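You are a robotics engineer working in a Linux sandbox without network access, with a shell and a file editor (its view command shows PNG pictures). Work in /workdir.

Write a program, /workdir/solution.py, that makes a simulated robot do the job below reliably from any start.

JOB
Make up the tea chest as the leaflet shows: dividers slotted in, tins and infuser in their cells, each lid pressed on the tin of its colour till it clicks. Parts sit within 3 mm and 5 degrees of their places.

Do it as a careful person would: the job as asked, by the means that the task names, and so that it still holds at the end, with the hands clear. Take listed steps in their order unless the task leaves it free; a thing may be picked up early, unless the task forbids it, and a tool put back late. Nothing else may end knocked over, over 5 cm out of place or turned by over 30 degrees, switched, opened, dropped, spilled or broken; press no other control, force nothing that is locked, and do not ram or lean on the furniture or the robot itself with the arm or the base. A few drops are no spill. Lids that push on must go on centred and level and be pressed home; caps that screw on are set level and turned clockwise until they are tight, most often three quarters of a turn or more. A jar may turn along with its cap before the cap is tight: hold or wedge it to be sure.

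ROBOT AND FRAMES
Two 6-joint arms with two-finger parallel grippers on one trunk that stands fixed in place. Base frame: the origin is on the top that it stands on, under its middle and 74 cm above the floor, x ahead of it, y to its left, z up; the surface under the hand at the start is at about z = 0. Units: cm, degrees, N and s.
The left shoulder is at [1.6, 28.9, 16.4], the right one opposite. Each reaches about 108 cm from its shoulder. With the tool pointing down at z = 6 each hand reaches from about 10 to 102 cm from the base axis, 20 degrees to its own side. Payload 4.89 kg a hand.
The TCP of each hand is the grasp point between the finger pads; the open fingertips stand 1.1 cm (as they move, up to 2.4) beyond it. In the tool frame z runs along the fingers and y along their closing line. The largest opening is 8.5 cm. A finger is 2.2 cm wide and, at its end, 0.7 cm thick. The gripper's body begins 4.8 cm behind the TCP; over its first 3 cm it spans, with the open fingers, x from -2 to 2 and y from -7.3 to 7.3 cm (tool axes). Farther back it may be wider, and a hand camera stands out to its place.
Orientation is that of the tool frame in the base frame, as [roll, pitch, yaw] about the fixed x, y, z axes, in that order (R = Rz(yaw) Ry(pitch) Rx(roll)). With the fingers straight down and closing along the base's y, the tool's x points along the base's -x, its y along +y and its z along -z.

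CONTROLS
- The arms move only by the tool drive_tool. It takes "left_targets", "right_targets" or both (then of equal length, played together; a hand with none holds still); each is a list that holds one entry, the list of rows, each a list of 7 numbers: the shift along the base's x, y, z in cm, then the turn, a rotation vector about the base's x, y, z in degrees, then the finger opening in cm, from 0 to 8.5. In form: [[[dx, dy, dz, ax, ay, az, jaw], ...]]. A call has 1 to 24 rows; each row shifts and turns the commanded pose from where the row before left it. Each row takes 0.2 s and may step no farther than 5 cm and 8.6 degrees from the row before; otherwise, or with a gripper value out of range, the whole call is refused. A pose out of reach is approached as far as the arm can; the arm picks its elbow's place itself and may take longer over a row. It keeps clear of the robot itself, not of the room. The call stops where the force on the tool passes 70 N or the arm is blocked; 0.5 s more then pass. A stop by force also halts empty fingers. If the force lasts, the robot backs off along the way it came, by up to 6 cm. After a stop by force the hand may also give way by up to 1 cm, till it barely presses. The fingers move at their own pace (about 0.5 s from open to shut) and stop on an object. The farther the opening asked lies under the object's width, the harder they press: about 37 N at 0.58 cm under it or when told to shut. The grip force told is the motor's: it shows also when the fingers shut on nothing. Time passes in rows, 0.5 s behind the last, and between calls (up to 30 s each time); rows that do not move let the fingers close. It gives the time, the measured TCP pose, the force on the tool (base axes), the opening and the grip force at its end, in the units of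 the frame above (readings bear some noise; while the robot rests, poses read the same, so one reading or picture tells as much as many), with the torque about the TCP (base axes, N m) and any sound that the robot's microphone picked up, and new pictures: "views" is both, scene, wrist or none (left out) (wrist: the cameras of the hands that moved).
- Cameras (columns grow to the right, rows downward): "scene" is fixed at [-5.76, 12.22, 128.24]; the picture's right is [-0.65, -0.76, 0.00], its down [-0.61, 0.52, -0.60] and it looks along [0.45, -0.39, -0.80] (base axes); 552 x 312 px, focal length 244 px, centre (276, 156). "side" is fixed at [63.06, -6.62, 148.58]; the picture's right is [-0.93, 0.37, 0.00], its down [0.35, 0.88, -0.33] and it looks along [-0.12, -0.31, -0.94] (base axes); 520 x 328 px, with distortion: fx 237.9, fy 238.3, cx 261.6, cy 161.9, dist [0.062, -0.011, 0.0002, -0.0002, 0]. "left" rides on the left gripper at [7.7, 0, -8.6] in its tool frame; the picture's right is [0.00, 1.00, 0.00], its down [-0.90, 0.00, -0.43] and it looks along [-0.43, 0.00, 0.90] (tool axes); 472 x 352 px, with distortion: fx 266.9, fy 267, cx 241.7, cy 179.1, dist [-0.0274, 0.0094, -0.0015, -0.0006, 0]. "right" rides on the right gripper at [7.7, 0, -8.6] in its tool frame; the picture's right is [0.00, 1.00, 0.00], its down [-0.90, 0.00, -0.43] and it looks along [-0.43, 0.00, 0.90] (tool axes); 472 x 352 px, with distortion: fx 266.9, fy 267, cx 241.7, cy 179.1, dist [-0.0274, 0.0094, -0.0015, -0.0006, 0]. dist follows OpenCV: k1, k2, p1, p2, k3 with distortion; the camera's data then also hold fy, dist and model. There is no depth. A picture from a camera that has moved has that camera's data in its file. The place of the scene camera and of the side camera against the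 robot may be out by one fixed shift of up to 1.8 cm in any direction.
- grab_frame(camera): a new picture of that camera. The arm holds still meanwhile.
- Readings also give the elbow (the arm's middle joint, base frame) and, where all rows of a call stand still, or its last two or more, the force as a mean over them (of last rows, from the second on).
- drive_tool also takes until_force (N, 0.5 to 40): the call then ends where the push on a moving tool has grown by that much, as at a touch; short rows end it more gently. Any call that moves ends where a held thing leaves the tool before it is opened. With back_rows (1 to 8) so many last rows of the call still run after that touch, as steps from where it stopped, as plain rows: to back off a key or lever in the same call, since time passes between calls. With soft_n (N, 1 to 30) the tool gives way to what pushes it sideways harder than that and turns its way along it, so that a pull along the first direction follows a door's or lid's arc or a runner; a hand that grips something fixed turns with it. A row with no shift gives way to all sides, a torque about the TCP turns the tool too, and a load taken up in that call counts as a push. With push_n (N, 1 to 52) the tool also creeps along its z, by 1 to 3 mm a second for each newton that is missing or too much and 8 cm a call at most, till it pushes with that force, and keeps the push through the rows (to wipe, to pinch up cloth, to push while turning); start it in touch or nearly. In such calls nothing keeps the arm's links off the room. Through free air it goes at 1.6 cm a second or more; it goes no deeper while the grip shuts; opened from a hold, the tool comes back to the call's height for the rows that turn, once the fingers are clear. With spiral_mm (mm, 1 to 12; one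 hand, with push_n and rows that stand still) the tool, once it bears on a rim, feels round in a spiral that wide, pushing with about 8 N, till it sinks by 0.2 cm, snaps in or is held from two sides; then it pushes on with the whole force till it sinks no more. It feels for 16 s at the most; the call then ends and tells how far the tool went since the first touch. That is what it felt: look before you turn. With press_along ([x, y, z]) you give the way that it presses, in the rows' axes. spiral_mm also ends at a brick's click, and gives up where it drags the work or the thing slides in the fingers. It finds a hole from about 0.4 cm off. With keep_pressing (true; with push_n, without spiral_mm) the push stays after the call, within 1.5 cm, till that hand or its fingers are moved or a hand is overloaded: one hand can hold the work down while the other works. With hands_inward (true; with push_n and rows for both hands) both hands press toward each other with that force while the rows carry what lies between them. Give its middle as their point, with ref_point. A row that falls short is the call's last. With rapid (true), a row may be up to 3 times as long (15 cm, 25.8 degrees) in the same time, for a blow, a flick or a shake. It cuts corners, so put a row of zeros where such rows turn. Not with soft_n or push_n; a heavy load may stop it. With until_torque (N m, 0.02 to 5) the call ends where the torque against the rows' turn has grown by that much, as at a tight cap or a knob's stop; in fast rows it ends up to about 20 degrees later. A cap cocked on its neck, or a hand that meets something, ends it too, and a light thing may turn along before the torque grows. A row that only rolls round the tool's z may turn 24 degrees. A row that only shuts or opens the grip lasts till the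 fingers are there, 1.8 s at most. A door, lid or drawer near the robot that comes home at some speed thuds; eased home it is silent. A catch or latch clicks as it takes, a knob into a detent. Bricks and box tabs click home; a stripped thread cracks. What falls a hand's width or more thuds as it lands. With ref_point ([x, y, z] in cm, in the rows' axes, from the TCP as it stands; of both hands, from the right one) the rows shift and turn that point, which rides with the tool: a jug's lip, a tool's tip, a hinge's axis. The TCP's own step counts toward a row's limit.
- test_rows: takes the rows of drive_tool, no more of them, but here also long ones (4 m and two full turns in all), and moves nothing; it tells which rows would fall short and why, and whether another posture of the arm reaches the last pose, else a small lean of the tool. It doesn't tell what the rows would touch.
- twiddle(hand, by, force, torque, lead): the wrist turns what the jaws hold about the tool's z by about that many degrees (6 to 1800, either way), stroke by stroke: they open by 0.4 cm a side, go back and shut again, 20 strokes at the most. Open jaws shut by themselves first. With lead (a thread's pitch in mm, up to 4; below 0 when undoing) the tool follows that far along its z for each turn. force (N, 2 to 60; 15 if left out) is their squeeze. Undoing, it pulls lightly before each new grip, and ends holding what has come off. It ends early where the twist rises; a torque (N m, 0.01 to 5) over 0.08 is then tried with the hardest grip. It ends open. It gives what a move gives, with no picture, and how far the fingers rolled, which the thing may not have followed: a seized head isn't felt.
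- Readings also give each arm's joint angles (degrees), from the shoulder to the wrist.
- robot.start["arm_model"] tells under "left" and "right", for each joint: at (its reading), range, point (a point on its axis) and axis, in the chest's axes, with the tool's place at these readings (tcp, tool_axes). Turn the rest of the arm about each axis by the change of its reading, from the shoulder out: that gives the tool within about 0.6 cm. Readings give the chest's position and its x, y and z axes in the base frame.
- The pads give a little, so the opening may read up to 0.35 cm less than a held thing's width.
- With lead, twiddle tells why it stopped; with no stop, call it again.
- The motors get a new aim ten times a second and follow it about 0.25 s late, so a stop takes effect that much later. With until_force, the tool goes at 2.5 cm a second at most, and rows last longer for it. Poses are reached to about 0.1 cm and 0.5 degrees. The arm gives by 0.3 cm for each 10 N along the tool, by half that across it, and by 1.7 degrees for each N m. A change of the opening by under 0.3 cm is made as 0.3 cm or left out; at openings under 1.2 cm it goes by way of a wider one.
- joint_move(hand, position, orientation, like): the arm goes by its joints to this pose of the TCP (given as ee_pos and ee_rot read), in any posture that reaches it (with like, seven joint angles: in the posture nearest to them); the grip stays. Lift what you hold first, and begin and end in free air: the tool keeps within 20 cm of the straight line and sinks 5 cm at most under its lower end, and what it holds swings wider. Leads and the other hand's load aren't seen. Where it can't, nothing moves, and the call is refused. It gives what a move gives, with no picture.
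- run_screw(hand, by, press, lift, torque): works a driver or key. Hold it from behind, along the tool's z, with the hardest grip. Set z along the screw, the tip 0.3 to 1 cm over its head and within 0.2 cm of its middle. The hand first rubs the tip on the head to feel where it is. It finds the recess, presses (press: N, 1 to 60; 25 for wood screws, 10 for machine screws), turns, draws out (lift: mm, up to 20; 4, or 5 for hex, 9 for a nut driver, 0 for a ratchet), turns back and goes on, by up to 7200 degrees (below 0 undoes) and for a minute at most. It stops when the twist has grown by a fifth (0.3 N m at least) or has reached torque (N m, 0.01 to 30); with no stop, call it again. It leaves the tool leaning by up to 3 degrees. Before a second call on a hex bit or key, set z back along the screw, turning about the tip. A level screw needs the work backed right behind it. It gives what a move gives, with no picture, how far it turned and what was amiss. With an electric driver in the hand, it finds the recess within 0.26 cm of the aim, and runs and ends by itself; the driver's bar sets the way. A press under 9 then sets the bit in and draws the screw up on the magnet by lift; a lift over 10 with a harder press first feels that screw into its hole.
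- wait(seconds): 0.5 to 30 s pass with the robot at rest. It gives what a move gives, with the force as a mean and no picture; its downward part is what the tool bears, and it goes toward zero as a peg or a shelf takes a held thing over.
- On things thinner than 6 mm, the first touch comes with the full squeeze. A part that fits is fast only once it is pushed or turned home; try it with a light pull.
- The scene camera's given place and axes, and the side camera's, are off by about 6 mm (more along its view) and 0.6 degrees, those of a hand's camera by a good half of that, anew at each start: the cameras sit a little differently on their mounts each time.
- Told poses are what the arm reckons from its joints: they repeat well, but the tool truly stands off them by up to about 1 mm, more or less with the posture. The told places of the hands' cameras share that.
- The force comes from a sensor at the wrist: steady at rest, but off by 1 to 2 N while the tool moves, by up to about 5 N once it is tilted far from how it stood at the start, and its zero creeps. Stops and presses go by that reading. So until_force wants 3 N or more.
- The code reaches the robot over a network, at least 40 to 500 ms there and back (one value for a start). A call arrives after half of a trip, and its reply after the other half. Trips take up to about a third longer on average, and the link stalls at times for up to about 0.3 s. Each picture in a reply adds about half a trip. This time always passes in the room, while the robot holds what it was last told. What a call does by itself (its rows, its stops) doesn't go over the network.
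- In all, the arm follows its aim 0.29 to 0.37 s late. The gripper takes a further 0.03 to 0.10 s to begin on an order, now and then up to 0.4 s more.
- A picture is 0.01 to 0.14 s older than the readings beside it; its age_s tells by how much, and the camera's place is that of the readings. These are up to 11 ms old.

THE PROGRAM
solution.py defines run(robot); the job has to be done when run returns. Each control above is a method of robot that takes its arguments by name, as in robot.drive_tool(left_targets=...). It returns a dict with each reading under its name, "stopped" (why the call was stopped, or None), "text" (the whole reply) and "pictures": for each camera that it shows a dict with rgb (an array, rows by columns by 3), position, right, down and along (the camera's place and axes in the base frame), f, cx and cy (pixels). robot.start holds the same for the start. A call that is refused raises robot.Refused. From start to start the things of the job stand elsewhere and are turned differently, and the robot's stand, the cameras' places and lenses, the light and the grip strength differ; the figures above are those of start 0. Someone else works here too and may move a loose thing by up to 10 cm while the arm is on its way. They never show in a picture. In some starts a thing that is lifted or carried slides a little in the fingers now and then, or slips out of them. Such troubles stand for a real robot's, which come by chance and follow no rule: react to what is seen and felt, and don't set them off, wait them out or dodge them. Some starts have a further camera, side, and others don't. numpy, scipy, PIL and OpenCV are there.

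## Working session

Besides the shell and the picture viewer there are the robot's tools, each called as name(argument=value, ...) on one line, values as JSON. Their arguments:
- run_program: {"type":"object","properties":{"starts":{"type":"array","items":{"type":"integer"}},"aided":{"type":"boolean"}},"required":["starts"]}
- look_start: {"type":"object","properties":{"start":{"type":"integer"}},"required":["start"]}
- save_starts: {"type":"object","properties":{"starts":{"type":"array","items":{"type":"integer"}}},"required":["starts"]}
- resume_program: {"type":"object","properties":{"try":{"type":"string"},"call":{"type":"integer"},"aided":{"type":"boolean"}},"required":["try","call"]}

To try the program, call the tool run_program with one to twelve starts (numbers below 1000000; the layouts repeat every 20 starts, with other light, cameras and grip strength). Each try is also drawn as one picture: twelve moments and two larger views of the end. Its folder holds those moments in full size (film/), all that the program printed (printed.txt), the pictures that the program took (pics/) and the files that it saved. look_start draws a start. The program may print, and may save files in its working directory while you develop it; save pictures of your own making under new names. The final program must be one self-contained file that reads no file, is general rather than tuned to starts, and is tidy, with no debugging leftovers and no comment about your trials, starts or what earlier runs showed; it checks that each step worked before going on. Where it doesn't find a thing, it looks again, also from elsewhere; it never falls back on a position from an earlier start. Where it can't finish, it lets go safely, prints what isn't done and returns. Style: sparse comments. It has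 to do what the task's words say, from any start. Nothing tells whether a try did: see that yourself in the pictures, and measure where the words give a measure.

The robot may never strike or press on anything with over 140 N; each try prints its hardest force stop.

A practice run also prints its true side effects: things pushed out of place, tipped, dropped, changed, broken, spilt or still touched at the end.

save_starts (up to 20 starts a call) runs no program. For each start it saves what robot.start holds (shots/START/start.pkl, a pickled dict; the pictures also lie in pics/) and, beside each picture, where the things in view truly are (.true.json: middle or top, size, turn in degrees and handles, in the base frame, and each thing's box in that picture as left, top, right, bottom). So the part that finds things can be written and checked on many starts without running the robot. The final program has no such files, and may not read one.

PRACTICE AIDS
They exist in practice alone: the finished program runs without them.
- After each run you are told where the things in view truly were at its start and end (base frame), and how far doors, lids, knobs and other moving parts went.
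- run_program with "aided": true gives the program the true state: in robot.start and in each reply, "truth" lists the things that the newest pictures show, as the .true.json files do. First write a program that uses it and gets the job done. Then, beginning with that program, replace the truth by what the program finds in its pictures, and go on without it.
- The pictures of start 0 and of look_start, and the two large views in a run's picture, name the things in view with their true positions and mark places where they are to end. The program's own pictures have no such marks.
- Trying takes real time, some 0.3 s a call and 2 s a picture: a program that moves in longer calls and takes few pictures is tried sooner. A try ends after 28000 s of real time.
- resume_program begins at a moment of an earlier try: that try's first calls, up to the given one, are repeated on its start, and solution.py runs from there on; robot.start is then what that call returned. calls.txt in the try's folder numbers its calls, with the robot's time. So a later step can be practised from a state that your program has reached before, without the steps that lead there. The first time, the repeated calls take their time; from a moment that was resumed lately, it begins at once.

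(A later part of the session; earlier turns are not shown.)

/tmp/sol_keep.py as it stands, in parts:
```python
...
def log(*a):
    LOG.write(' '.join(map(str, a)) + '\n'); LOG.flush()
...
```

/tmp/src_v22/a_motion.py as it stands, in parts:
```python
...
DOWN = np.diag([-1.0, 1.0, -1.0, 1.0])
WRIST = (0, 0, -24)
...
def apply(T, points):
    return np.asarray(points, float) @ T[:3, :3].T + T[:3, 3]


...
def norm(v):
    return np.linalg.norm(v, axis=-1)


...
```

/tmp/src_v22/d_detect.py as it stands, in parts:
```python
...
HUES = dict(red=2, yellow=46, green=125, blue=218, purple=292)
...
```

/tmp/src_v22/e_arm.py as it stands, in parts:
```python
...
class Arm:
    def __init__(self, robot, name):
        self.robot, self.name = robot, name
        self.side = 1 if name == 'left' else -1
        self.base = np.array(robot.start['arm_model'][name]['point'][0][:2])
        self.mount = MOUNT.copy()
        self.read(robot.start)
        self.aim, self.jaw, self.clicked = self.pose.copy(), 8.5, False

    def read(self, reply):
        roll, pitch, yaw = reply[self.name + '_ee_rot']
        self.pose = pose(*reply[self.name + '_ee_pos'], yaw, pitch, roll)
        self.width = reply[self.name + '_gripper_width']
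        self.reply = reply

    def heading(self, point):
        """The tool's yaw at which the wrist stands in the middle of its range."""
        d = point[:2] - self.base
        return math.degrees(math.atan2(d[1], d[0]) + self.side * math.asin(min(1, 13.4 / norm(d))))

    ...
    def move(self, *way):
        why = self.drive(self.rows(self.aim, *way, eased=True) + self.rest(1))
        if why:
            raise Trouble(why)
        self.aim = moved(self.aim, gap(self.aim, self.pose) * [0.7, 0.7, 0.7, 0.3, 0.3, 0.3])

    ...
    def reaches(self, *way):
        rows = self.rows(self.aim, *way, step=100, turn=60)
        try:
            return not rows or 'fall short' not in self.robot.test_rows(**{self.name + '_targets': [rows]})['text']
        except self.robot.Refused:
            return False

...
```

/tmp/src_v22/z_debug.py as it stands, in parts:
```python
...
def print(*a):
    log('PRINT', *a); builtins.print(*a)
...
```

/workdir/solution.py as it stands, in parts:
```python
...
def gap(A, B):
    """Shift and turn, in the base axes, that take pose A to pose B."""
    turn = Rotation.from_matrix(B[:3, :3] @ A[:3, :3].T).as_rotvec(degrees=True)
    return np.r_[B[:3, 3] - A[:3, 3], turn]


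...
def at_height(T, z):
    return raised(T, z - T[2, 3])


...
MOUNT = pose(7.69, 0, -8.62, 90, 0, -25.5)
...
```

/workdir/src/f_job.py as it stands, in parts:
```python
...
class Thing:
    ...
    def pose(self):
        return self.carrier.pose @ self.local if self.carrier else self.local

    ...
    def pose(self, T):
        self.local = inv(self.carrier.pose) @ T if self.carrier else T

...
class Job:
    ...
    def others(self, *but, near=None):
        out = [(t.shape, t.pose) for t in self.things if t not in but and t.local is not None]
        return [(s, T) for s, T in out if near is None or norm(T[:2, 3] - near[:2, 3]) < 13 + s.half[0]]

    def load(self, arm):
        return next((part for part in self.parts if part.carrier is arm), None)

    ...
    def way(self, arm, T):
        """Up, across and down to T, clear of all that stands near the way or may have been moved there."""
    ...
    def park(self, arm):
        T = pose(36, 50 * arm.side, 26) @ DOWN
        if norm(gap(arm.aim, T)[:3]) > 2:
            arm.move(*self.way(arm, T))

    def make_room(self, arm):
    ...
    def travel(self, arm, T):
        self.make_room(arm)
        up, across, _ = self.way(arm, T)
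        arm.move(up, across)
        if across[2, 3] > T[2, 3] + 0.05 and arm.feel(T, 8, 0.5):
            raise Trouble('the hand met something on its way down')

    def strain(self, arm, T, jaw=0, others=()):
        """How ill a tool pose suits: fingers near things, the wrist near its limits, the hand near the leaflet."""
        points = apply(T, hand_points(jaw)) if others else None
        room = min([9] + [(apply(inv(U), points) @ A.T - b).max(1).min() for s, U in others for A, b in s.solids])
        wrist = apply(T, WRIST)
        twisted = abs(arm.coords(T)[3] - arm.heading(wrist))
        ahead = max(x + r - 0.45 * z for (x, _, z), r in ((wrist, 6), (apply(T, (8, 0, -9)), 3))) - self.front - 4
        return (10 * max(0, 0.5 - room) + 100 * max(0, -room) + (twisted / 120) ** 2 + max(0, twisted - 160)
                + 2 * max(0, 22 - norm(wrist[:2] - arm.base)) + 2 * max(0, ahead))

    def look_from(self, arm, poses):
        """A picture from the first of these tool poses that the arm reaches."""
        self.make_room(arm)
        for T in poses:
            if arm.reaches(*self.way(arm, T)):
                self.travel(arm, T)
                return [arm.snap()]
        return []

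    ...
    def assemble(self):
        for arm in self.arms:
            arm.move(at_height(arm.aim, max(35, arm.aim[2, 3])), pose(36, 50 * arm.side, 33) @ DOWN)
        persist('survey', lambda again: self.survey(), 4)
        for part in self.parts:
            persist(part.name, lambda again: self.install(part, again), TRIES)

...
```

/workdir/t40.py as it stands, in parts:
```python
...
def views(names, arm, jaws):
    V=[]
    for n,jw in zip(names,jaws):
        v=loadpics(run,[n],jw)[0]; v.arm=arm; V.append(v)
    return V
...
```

```bash
cd /workdir && head -14 runs/043_start70/log.txt | cut -c1-300; ls runs/043_start70/film runs/043_start70/pics | head -40; python - <<'E'
import cv2,numpy as np,glob
fs=['runs/043_start70/pics/000_scene.png','runs/043_start70/pics/000_side.png']+sorted(glob.glob('runs/043_start70/film/*'))[:4]
ims=[cv2.resize(cv2.imread(f),(900,520),interpolation=cv2.INTER_CUBIC) for f in fs]
cv2.imwrite('v/a.png',np.vstack([np.hstack(ims[i:i+2]) for i in range(0,6,2)]))
print(fs)
E
```

```text
  #1 t5 l 22 [-25.8   16.85   7.14]  -> [35.99 49.99 32.99  0.2   0.    0.  ] w 8.52 g 0.0 F [-0.3, 0.0, 0.0] M [0.01, -0.08, -0.02]  
  #2 t10 r 20 [-15.68 -28.09   3.23]  -> [ 35.98 -49.97  32.89  -0.1   -0.1    0.  ] w 8.52 g 0.0 F [-0.6, 1.1, 1.0] M [-0.12, -0.1, 0.01]  
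  #3 t12 r 7 [ 0.01 -0.02 -6.92]  -> [ 36.04 -49.96  26.04  -0.1   -0.1    0.  ] w 8.52 g 0.1 F [-1.0, -0.3, -0.1] M [0.05, -0.17, 0.0]  
  #4 test left every row is in reach
  #5 t15 l 11 [ -3.05 -19.99  -0.06]  -> [32.96 29.96 32.91  0.3  25.    0.2 ] w 8.52 g 0.0 F [0.9, -0.5, 1.5] M [0.05, 0.02, -0.05]  
  #6 t16 l 2 [0. 0. 0.] {'views': 'wrist'} -> [32.96 29.97 32.91  0.3  25.    0.2 ] w 8.52 g 0.1 F [0.9, -0.3, 1.5] M [0.03, 0.02, -0.03]  
  view 0
  #7 test left every row is in reach
  #8 t19 l 11 [  4.99 -17.97   0.02]  -> [37.95 11.97 32.87  0.3  25.1   0.2 ] w 8.52 g 0.1 F [0.2, -0.7, 1.5] M [0.07, -0.05, -0.08]  
  #9 t20 l 2 [0. 0. 0.] {'views': 'wrist'} -> [37.95 11.98 32.88  0.3  25.    0.2 ] w 8.52 g 0.0 F [0.2, -0.2, 1.3] M [0.01, -0.03, -0.04]  
  view 1
  #10 test left every row is in reach
  #11 t23 l 11 [ -5.01 -17.98   0.05]  -> [32.92 -6.05 32.98 -0.2  25.1   0.3 ] w 8.52 g 0.0 F [1.2, -0.6, 2.0] M [0.04, 0.02, -0.06]  
  #12 t24 l 2 [0. 0. 0.] {'views': 'wrist'} -> [32.92 -6.04 32.98 -0.2  25.1   0.2 ] w 8.52 g 0.1 F [1.2, -0.6, 1.9] M [0.05, 0.02, -0.07]  
runs/043_start70/film:
00_0s.png
01_12s.png
02_29s.png
03_41s.png
04_62s.png
05_73s.png
06_92s.png
07_103s.png
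08_146s.png
09_165s.png
10_196s.png
11_217s.png

runs/043_start70/pics:
000_left.json
000_left.png
000_right.json
000_right.png
000_scene.json
000_scene.png
000_side.json
000_side.png
008_left.json
008_left.png
012_left.json
012_left.png
015_left.json
015_left.png
021_right.json
021_right.png
025_right.json
025_right.png
028_right.json
028_right.png
036_left.json
036_left.png
040_left.json
040_left.png
044_left.json
['runs/043_start70/pics/000_scene.png', 'runs/043_start70/pics/000_side.png', 'runs/043_start70/film/00_0s.png', 'runs/043_start70/film/01_12s.png', 'runs/043_start70/film/02_29s.png', 'runs/043_start70/film/03_41s.png']
```

View /workdir/v/a.png

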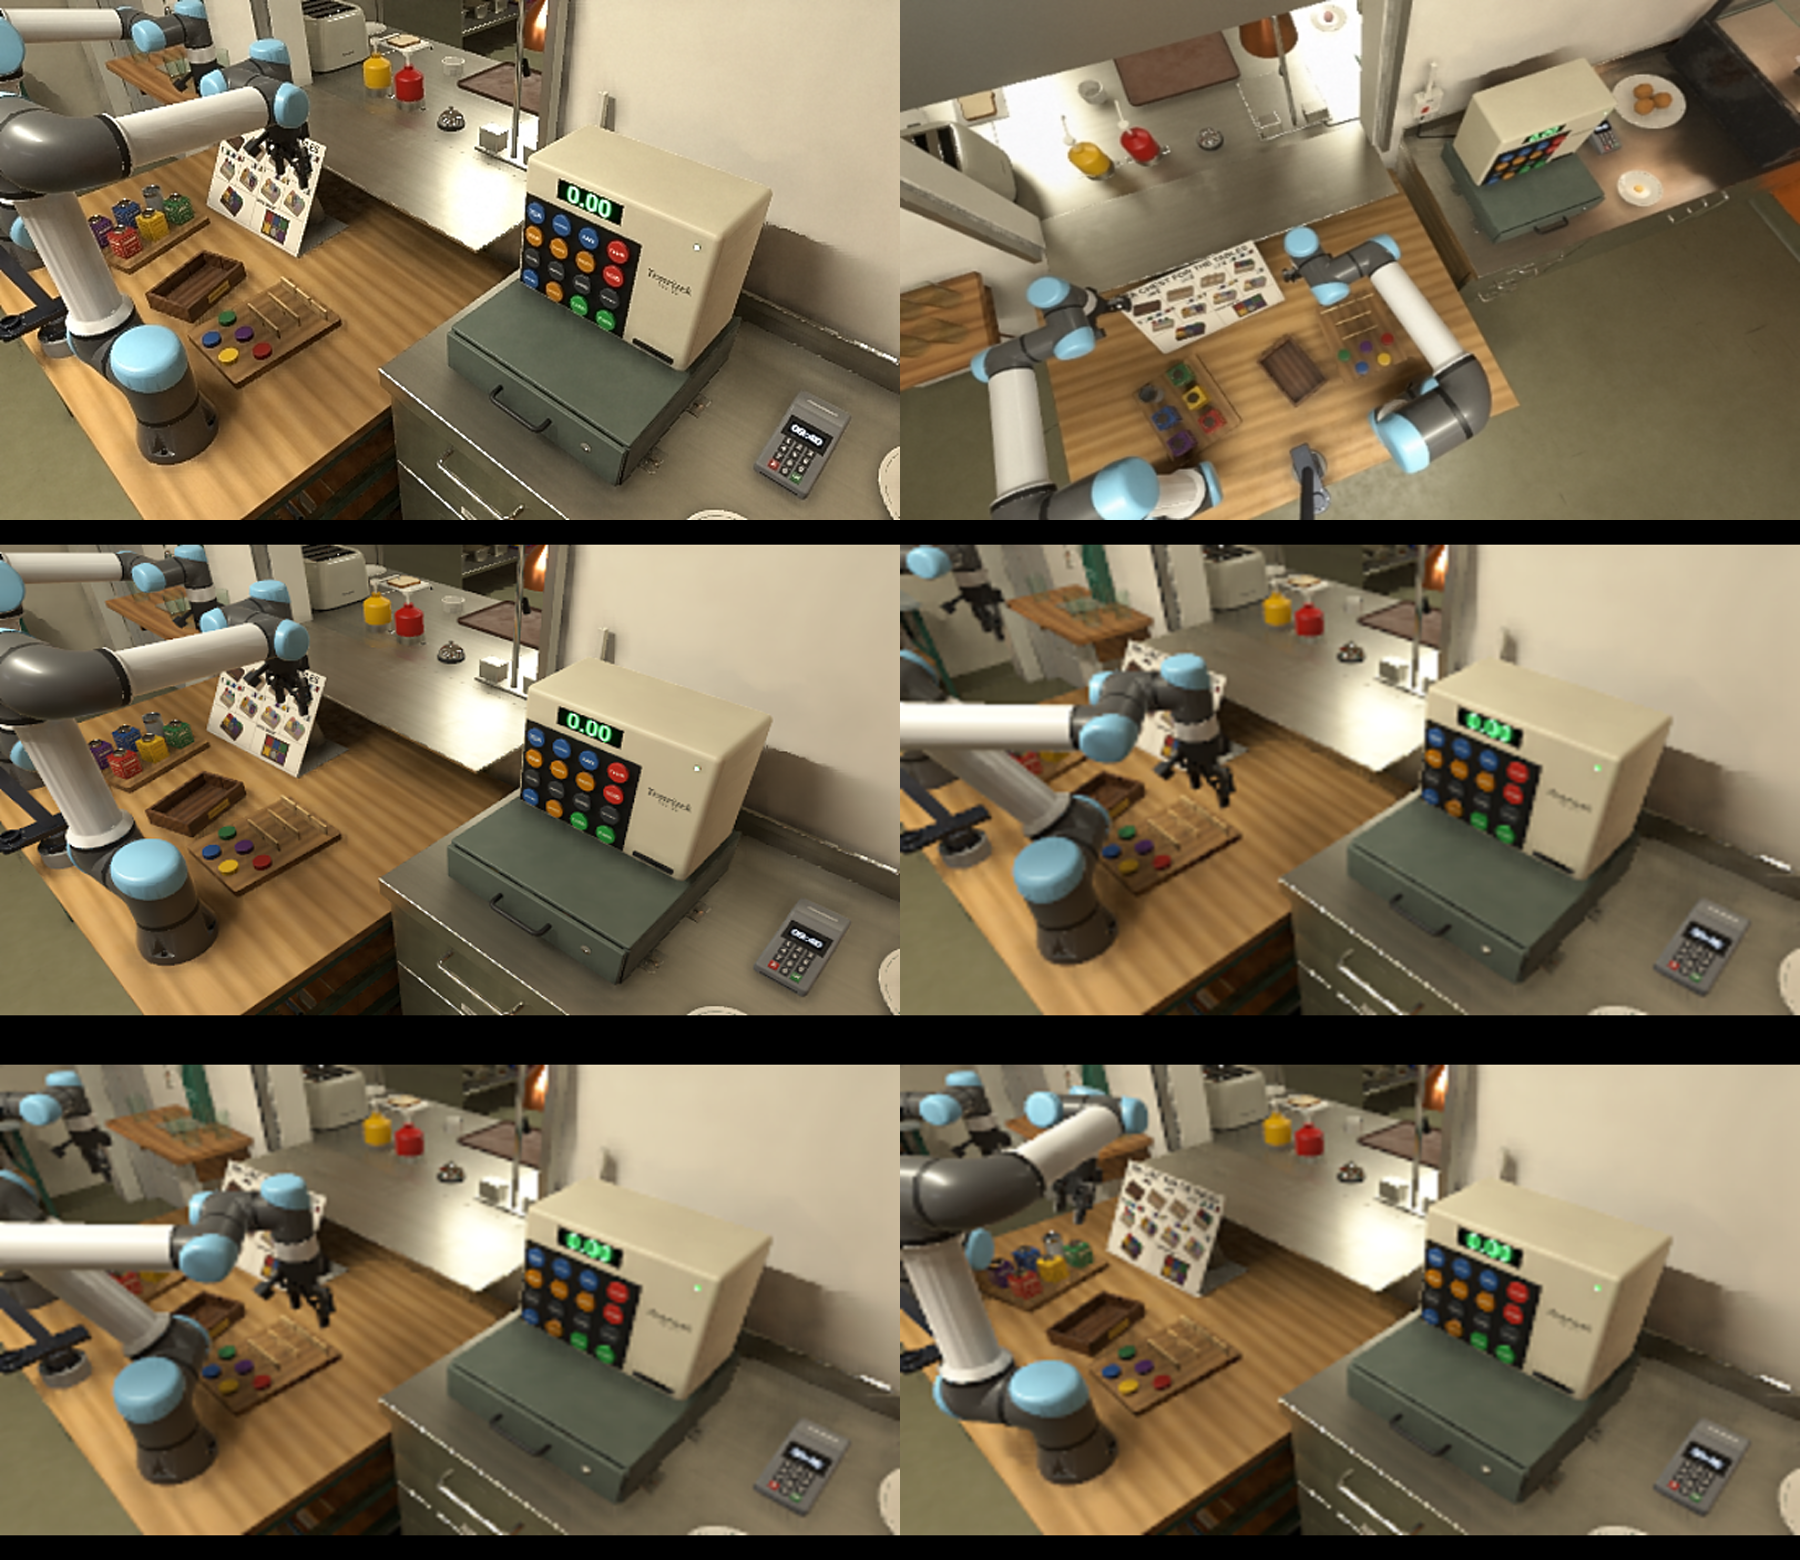

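```bash
cd /workdir && python - <<'E'
import pickle,numpy as np,json,glob
np.set_printoptions(suppress=True,precision=2,linewidth=170)
s=pickle.load(open('shots/10/start.pkl','rb'))
for side in ('left','right'):
    m=s['arm_model'][side]
    print(side, s[side+'_ee_pos'], s[side+'_joint angles'], s[side+'_elbow'])
    for k,v in m.items(): print('  ',k,np.array(v).tolist())
print(s['chest position'])
for k in range(20):
    s=pickle.load(open(f'shots/{k}/start.pkl','rb'))
    b=np.array(s['arm_model']['left']['point'][0]); br=np.array(s['arm_model']['right']['point'][0])
    T={}
    for f in glob.glob(f'shots/{k}/pics/*.true.json'):
        d=json.load(open(f)); d=d if isinstance(d,list) else d.get('things',d)
        for t in d: T[t['name']]=t
    out=[]
    for n in ('purple tea tin','red tea tin'):
        if n in T:
            c=np.array(T[n].get('centre') or T[n].get('middle'))[:2]-b[:2]; out.append('%s r %.1f a %.0f'%(n[:3],np.hypot(*c),np.degrees(np.arctan2(c[1],c[0]))))
    print(k,b,br,np.array(s['chest position']),out)
E
```

```text
left [51.01, 23.47, 32.49] [6.3, -3.2, 0.0, 96.3, 93.1, 89.9, 6.4] [3.59, 41.6, 58.82]
   at [6.35, -3.18, 0.0, 96.33, 93.11, 89.92, 6.41]
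   range [[-170.0, 170.0], [-95.0, 112.0], [0.0, 0.0], [2.0, 164.0], [-66.0, 273.0], [-170.0, 170.0], [-175.0, 175.0]]
   point [[6.0, 42.0, 0.0], [4.47, 28.28, 0.0], [4.47, 28.28, 0.0], [3.58, 41.56, 42.44], [42.48, 37.24, 40.29], [41.08, 24.62, 40.29], [51.01, 23.5, 30.28]]
   axis [[0.0, 0.0, -1.0], [0.1105, 0.9939, 0.0], [0.0, 0.0, 0.0], [0.1105, 0.9939, 0.0], [-0.1105, -0.9939, 0.0], [0.9939, -0.1105, -0.0007], [0.0009, 0.0013, 1.0]]
   slides [False, False, False, False, False, False, False]
   tcp [50.99, 23.48, 16.07]
   tool_axes [[-1.0, -0.0011, 0.0009], [-0.0011, 1.0, -0.0013], [-0.0009, -0.0013, -1.0]]
right [65.33, -26.57, 29.69] [2.0, 14.7, 0.0, 80.6, 95.3, 90.0, 2.0] [16.71, -40.9, 57.51]
   at [1.98, 14.69, 0.0, 80.61, 95.34, 90.02, 1.97]
   range [[-170.0, 170.0], [-95.0, 112.0], [0.0, 0.0], [2.0, 164.0], [-66.0, 273.0], [-170.0, 170.0], [-175.0, 175.0]]
   point [[6.0, -42.0, 0.0], [5.52, -28.21, 0.0], [5.52, -28.21, 0.0], [16.75, -40.93, 41.11], [55.76, -39.58, 37.49], [55.32, -26.89, 37.49], [65.32, -26.54, 27.5]]
   axis [[0.0, 0.0, 1.0], [-0.0346, 0.9994, 0.0], [0.0, 0.0, 0.0], [-0.0346, 0.9994, 0.0], [0.0346, -0.9994, 0.0], [-0.9994, -0.0346, -0.0007], [0.0008, -0.0003, -1.0]]
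   slides [False, False, False, False, False, False, False]
   tcp [65.33, -26.55, 13.3]
   tool_axes [[-1.0, -0.0001, -0.0008], [-0.0001, 1.0, -0.0003], [0.0008, -0.0003, -1.0]]
[-0.02, 0.01, 16.39]
0 [ 6. 42.  0.] [  6. -42.   0.] [-0.01 -0.   16.4 ] ['pur r 27.3 a -52', 'red r 36.1 a -60']
1 [ 6. 42.  0.] [  6. -42.   0.] [ 0.01 -0.02 16.4 ] ['pur r 29.7 a -47', 'red r 35.5 a -61']
2 [ 6. 42.  0.] [  6. -42.   0.] [ 0.    0.01 16.39] ['pur r 22.0 a -37', 'red r 29.6 a -51']
3 [ 6. 42.  0.] [  6. -42.   0.] [-0.    0.01 16.39] ['pur r 20.1 a -24', 'red r 26.3 a -44']
4 [ 6. 42.  0.] [  6. -42.   0.] [-0.   0.  16.4] ['pur r 20.4 a -19', 'red r 24.6 a -42']
5 [ 6. 42.  0.] [  6. -42.   0.] [-0.    0.   16.39] ['pur r 23.8 a -44', 'red r 32.8 a -53']
6 [ 6. 42.  0.] [  6. -42.   0.] [ 0.02  0.01 16.39] ['pur r 21.2 a -26', 'red r 27.9 a -43']
7 [ 6. 42.  0.] [  6. -42.   0.] [ 0.  -0.  16.4] ['pur r 20.6 a -35', 'red r 27.6 a -52']
8 [ 6. 42.  0.] [  6. -42.   0.] [ 0.01  0.   16.4 ] ['pur r 25.8 a -39', 'red r 31.0 a -56']
9 [ 6. 42.  0.] [  6. -42.   0.] [ 0.    0.   16.39] ['pur r 19.2 a -31', 'red r 27.1 a -47']
10 [ 6. 42.  0.] [  6. -42.   0.] [-0.02  0.01 16.39] ['pur r 18.7 a -36', 'red r 27.2 a -49']
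11 [ 6. 42.  0.] [  6. -42.   0.] [-0.01 -0.01 16.39] ['pur r 24.7 a -51', 'red r 33.8 a -59']
12 [ 6. 42.  0.] [  6. -42.   0.] [ 0.  -0.  16.4] ['pur r 26.3 a -51', 'red r 35.5 a -58']
13 [ 6. 42.  0.] [  6. -42.   0.] [ 0.01  0.02 16.4 ] ['pur r 21.3 a -29', 'red r 25.4 a -52']
14 [ 6. 42.  0.] [  6. -42.   0.] [ 0.   -0.01 16.41] ['pur r 27.1 a -42', 'red r 34.1 a -55']
15 [ 6. 42.  0.] [  6. -42.   0.] [-0.  -0.  16.4] ['pur r 16.7 a -31', 'red r 22.3 a -57']
16 [ 6. 42.  0.] [  6. -42.   0.] [ 0.   -0.02 16.39] ['pur r 22.0 a -30', 'red r 28.2 a -48']
17 [ 6. 42.  0.] [  6. -42.   0.] [ 0.    0.02 16.41] ['pur r 21.8 a -36', 'red r 27.8 a -55']
18 [ 6. 42.  0.] [  6. -42.   0.] [ 0.01  0.   16.4 ] ['pur r 22.0 a -35', 'red r 29.7 a -49']
19 [ 6. 42.  0.] [  6. -42.   0.] [-0.  -0.  16.4] ['pur r 24.1 a -34', 'red r 30.9 a -50']
```

```bash
cd /workdir && cat > t42.py <<'E'
from dev import *
import json,re
def starttruth(k):
    T={}
    for f in glob.glob(f'shots/{k}/pics/*.true.json'):
        d=json.load(open(f)); d=d if isinstance(d,list) else d.get('things',d)
        for t in d:
            c=t.get('centre') or t.get('middle'); T[(t['name'],tuple(c))]=t
    return T
names={'red tin':'red tea tin','blue tin':'blue tea tin','green tin':'green tea tin','yellow tin':'yellow tea tin','purple tin':'purple tea tin','infuser':'tea infuser','chest':'wooden tea chest'}
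for c in HUES: names[c+' lid']=c+' tin lid'
for run in sys.argv[1:]:
    k=int(run.split('start')[1])%20; T=starttruth(k)
    o=pickle.load(open(f'runs/{run}/views.pkl','rb'))
    out=[]
    for i in range(15):
        n=o[-1]['world'][i][0]
        tr=[np.array(c[:2]) for (m,c) in T if m==names.get(n,n)]
        if not tr: continue
        seq=[]
        for x in o:
            _,P,car=x['world'][i]
            if car is not None: break
            if P is not None and (n!='chest' or x['call']>60):
                d=min(norm(P[:2,3]-t) for t in tr)
                if not seq or abs(seq[-1][1]-d)>0.2: seq.append((x['call'],round(float(d),2)))
        if any(d>0.28 for _,d in seq): out.append((n,seq))
    print(run,k,out)
E
python t42.py $(ls runs | grep -E '^03[23]_')
```

```text
Traceback (most recent call last):
  File "/workdir/t42.py", line 14, in <module>
    o=pickle.load(open(f'runs/{run}/views.pkl','rb'))
                  ~~~~^^^^^^^^^^^^^^^^^^^^^^^^^^^^^^
FileNotFoundError: [Errno 2] No such file or directory: 'runs/032_start40/views.pkl'
```

```bash
cd /workdir && cat > t43.py <<'E'
from dev import *
import re
def head(T,side):
    w=apply(T,WRIST); d=w[:2]-(6,42*side)
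    return side*math.degrees(math.atan2(d[1],d[0])+side*math.asin(min(1,13.4/norm(d))))
for run in sys.argv[1:]:
    step=''; res={}
    for l in open(f'runs/{run}/log.txt'):
        if l[0].isupper() and l.split()[0] in('PICK','PUT','CALIBRATE','FIND','LEAVE','RECOVER','FACE_PLATE'): step=l.strip()
        m=re.match(r'\s+#(\d+) t\d+ ([lr]) .*-> \[([^\]]*)\]',l)
        if m and m[2]=='l':
            p=list(map(float,m[3].split())); h=head(pose(*p)@DOWN,1)
            if abs(p[0]-36)<.5 and abs(p[1]-50)<.5: continue
            if h>15: res[step]=max(res.get(step,0),round(h))
    print(run,res)
E
python t43.py $(ls runs | grep -E '^03[23]_')
```

```text
Traceback (most recent call last):
  File "/workdir/t43.py", line 8, in <module>
    for l in open(f'runs/{run}/log.txt'):
             ~~~~^^^^^^^^^^^^^^^^^^^^^^^
FileNotFoundError: [Errno 2] No such file or directory: 'runs/032_start40/log.txt'
```

```bash
cd /workdir && R=$(ls runs/*/views.pkl | cut -d/ -f2 | grep -E '^(014|017|023|031|043)_'); python t42.py $R; python t43.py $R
```

```text
014_start0 0 []
014_start1 1 []
014_start15 15 [('purple tin', [(59, 1.91)])]
014_start4 4 []
014_start5 5 []
014_start9 9 []
017_start10 10 [('purple tin', [(59, 0.75)])]
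017_start11 11 []
017_start12 12 []
017_start2 2 []
017_start3 3 []
017_start6 6 [('purple tin', [(58, 0.15), (156, 3.73)])]
017_start7 7 []
017_start8 8 [('chest', [(61, 0.07), (478, 0.73), (496, 0.11)]), ('green lid', [(61, 0.06), (332, 9.66)])]
023_start11 11 [('blue tin', [(60, 0.09), (182, 3.09)])]
023_start12 12 []
023_start13 13 []
023_start14 14 []
023_start16 16 []
023_start2 2 []
031_start17 17 []
031_start18 18 []
031_start19 19 []
031_start23 3 []
031_start24 4 [('yellow tin', [(58, 0.03), (292, 5.17)])]
031_start25 5 [('green lid', [(62, 0.06), (291, 8.64)])]
031_start29 9 [('yellow lid', [(58, 0.06), (343, 4.63)])]
031_start35 15 [('purple tin', [(59, 1.85)])]
043_start67 7 []
043_start70 10 [('purple tin', [(60, 0.68)])]
043_start76 16 []
014_start0 {'': 35}
014_start1 {'': 35, 'CALIBRATE right': 36, 'PICK red lid': 26, 'PICK yellow lid': 39, 'PUT infuser': 36}
014_start15 {}
014_start4 {}
014_start5 {}
014_start9 {'FACE_PLATE': 30}
017_start10 {}
017_start11 {}
017_start12 {'CALIBRATE right': 32}
017_start2 {'FACE_PLATE': 21}
017_start3 {'FACE_PLATE': 39}
017_start6 {}
017_start7 {}
017_start8 {'CALIBRATE right': 40, 'PICK red lid': 40}
023_start11 {}
023_start12 {'CALIBRATE right': 32, 'PICK red lid': 23, 'PICK yellow lid': 37, 'LEAVE': 39}
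023_start13 {}
023_start14 {'PICK red lid': 39}
023_start16 {}
023_start2 {'FACE_PLATE': 21}
031_start17 {}
031_start18 {}
031_start19 {}
031_start23 {'FACE_PLATE': 39}
031_start24 {'PICK purple tin': 16}
031_start25 {'FACE_PLATE': 29}
031_start29 {}
031_start35 {}
043_start67 {}
043_start70 {}
043_start76 {}
```

```bash
cd /workdir && python - <<'E'
import re
p='src/f_job.py'; s=open(p).read()
def rep(a,b):
    global s
    assert s.count(a)==1,(a,s.count(a)); s=s.replace(a,b)
rep("""        T = pose(36, 50 * arm.side, 26) @ DOWN
        if norm(gap(arm.aim, T)[:3]) > 2:
            arm.move(*self.way(arm, T))
""","""        if norm(gap(arm.aim, arm.parked)[:3]) > 2:
            arm.move(*self.way(arm, arm.parked))
""")
rep("pose(36, 50 * arm.side, 33) @ DOWN)","at_height(arm.parked, 33))")
rep('''    def strain(self, arm, T, jaw=0, others=()):
''','''    def crowding(self, arm, T):
        """By how much the shoulder, which swings low over the bench, would come too near to anything tall."""
        a = np.radians(np.linspace(0, arm.heading(apply(T, WRIST)), 6) - 90 * arm.side)
        swept = arm.base + 15 * np.c_[np.cos(a), np.sin(a)]
        return max([0] + [9.5 - norm(swept - U[:2, 3]).min() for s, U in self.others() if U[2, 3] + 2 * s.half[2] > 7])

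    def strain(self, arm, T, jaw=0, others=()):
''')
rep("+ 2 * max(0, ahead))","+ 2 * max(0, ahead) + 3 * self.crowding(arm, T))")
rep("            if arm.reaches(*self.way(arm, T)):\n                self.travel(arm, T)\n","            if not self.crowding(arm, T) and arm.reaches(*self.way(arm, T)):\n                self.travel(arm, T)\n")
open(p,'w').write(s)
p='src/e_arm.py'; s=open(p).read()
rep("        self.mount = MOUNT.copy()\n        self.read(","        self.parked = pose(40, 40 * self.side, 26) @ DOWN\n        self.mount = MOUNT.copy()\n        self.read(")
open(p,'w').write(s)
E
./build.sh final; diff /tmp/final_v22.py solution.py; awk 'length>120' solution.py
python - <<'E'
import pickle,glob,numpy as np
for f in sorted(glob.glob('/workdir/runs/*/views.pkl')):
    o=pickle.load(open(f,'rb'))
    if not any(x.get('truth') for x in o): continue
    D={}
    for x in o:
        for t in x.get('truth') or []:
            if not any(w in t['name'] for w in ('divider','tea tin',' lid','infuser','wooden')) or 'board' in t['name']:
                D.setdefault(t['name'],set()).add((tuple(t['centre']),t['yaw']))
    print(f.split('/')[3],len(o),{k:(len(v) if len(v)==1 else v) for k,v in D.items()})
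E
```

```text
1223 solution.py
574a575
>         self.parked = pose(40, 40 * self.side, 26) @ DOWN
770,772c771,772
<         T = pose(36, 50 * arm.side, 26) @ DOWN
<         if norm(gap(arm.aim, T)[:3]) > 2:
<             arm.move(*self.way(arm, T))
---
>         if norm(gap(arm.aim, arm.parked)[:3]) > 2:
>             arm.move(*self.way(arm, arm.parked))
783a784,789
>     def crowding(self, arm, T):
>         """By how much the shoulder, which swings low over the bench, would come too near to anything tall."""
>         a = np.radians(np.linspace(0, arm.heading(apply(T, WRIST)), 6) - 90 * arm.side)
>         swept = arm.base + 15 * np.c_[np.cos(a), np.sin(a)]
>         return max([0] + [9.5 - norm(swept - U[:2, 3]).min() for s, U in self.others() if U[2, 3] + 2 * s.half[2] > 7])
> 
792c798
<                 + 2 * max(0, 22 - norm(wrist[:2] - arm.base)) + 2 * max(0, ahead))
---
>                 + 2 * max(0, 22 - norm(wrist[:2] - arm.base)) + 2 * max(0, ahead) + 3 * self.crowding(arm, T))
798c804
<             if arm.reaches(*self.way(arm, T)):
---
>             if not self.crowding(arm, T) and arm.reaches(*self.way(arm, T)):
1181c1187
<             arm.move(at_height(arm.aim, max(35, arm.aim[2, 3])), pose(36, 50 * arm.side, 33) @ DOWN)
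---
>             arm.move(at_height(arm.aim, max(35, arm.aim[2, 3])), at_height(arm.parked, 33))
005_start0 24 {'divider board': 1, 'tea tin board': 1, 'tea chest leaflet': 1}
005_start1 24 {'divider board': 1, 'tea tin board': 1, 'tea chest leaflet': 1}
005_start15 24 {'tea tin board': 1, 'divider board': 1, 'tea chest leaflet': 1}
005_start4 24 {'tea tin board': 1, 'divider board': 1}
005_start5 24 {'tea tin board': 1, 'divider board': 1, 'tea chest leaflet': 1}
005_start9 24 {'tea tin board': 1, 'divider board': 1, 'tea chest leaflet': 1}
006_start0 24 {'divider board': 1, 'tea tin board': 1, 'tea chest leaflet': 1}
006_start13 24 {'tea tin board': 1, 'divider board': 1}
006_start5 24 {'tea tin board': 1, 'divider board': 1, 'tea chest leaflet': 1}
006_start9 24 {'tea tin board': 1, 'divider board': 1, 'tea chest leaflet': 1}
007_start0 19 {'divider board': 1, 'tea tin board': 1, 'tea chest leaflet': 1}
008_start0 37 {'divider board': 1, 'tea tin board': 1, 'tea chest leaflet': 1}
009_start0 43 {'divider board': 1, 'tea tin board': 1, 'tea chest leaflet': 1}
013_start0 34 {'divider board': 1, 'tea tin board': 1, 'tea chest leaflet': 1}
014_start0 78 {'divider board': 1, 'tea tin board': 1, 'tea chest leaflet': 1}
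014_start1 72 {'divider board': 1, 'tea chest leaflet': 1, 'tea tin board': 1}
014_start15 47 {'tea tin board': 1, 'tea chest leaflet': 1, 'divider board': 1}
014_start4 51 {'tea tin board': 1, 'divider board': 1, 'tea chest leaflet': 1}
014_start5 67 {'divider board': 1, 'tea tin board': 1, 'tea chest leaflet': 1}
014_start9 45 {'tea tin board': 1, 'divider board': 1, 'tea chest leaflet': 1}
017_start10 74 {'tea tin board': 1, 'divider board': 1, 'tea chest leaflet': 1}
017_start11 115 {'divider board': 1, 'tea chest leaflet': 1}
017_start12 127 {'divider board': 1, 'tea chest leaflet': 1, 'tea tin board': 1}
017_start2 47 {'tea tin board': 1, 'divider board': 1, 'tea chest leaflet': 1}
017_start3 100 {'tea tin board': 1, 'divider board': 1, 'tea chest leaflet': 1}
017_start6 96 {'tea tin board': 1, 'divider board': 1, 'tea chest leaflet': 1}
017_start7 72 {'tea tin board': 1, 'divider board': 1, 'tea chest leaflet': 1}
017_start8 88 {'divider board': 1, 'tea chest leaflet': 1, 'tea tin board': 1}
023_start11 79 {'divider board': 1, 'tea chest leaflet': 1, 'tea tin board': 1}
023_start12 72 {'divider board': 1, 'tea chest leaflet': 1, 'tea tin board': 1}
023_start13 333 {'tea tin board': 1, 'divider board': 1, 'tea chest leaflet': 1}
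023_start14 72 {'divider board': 1, 'tea tin board': 1, 'tea chest leaflet': 1}
023_start16 78 {'tea tin board': 1, 'divider board': 1, 'tea chest leaflet': 1}
023_start2 86 {'tea tin board': 1, 'divider board': 1, 'tea chest leaflet': 1}
026_start13 12 {'tea tin board': 1, 'divider board': 1, 'tea chest leaflet': 1}
027_start13 2 {'tea tin board': 1}
028_start13 26 {'tea tin board': 1, 'tea chest leaflet': 1, 'divider board': 1}
029_start13 138 {'tea tin board': 1, 'divider board': 1, 'tea chest leaflet': 1}
030_start13 60 {'tea tin board': 1, 'divider board': 1, 'tea chest leaflet': 1}
031_start17 72 {'divider board': 1, 'tea tin board': 1, 'tea chest leaflet': 1}
031_start18 91 {'divider board': 1, 'tea tin board': 1, 'tea chest leaflet': 1}
031_start19 84 {'divider board': 1, 'tea tin board': 1, 'tea chest leaflet': 1}
031_start23 74 {'tea tin board': 1, 'divider board': 1, 'tea chest leaflet': 1}
031_start24 75 {'tea tin board': 1, 'divider board': 1, 'tea chest leaflet': 1}
031_start25 83 {'divider board': 1, 'tea tin board': 1, 'tea chest leaflet': 1}
031_start29 88 {'tea tin board': 1, 'divider board': 1, 'tea chest leaflet': 1}
031_start35 72 {'tea tin board': 1, 'tea chest leaflet': 1, 'divider board': 1}
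034_start50 86 {'tea tin board': 1, 'divider board': 1, 'tea chest leaflet': 1}
035_start54 26 {'divider board': 1, 'tea tin board': 1, 'tea chest leaflet': 1}
036_start54 16 {'divider board': 1, 'tea tin board': 1, 'tea chest leaflet': 1}
037_start50 43 {'divider board': 1, 'tea tin board': 1, 'tea chest leaflet': {((62.6, 10.5, 13.3), -84.0), ((62.4, 10.5, 13.3), -85.0), ((62.8, 10.6, 13.3), -84.0)}}
038_start50 51 {'divider board': 1, 'tea tin board': 1, 'tea chest leaflet': 1}
039_start52 75 {'divider board': 1, 'tea chest leaflet': 1, 'tea tin board': 1}
039_start54 91 {'divider board': 1, 'tea tin board': 1, 'tea chest leaflet': 1}
039_start55 98 {'tea tin board': 1, 'tea chest leaflet': 1, 'divider board': 1}
043_start67 21 {'tea tin board': 1, 'divider board': 1}
043_start70 22 {'tea tin board': 1, 'divider board': 1}
043_start76 21 {'tea tin board': 1, 'divider board': 1}
```

```bash
cd /workdir && rm -f keep_v22.py && cp solution.py /tmp/final_v23.py && cp -r src /tmp/src_v23 && grep -c "development only" solution.py
```

```text
0
```

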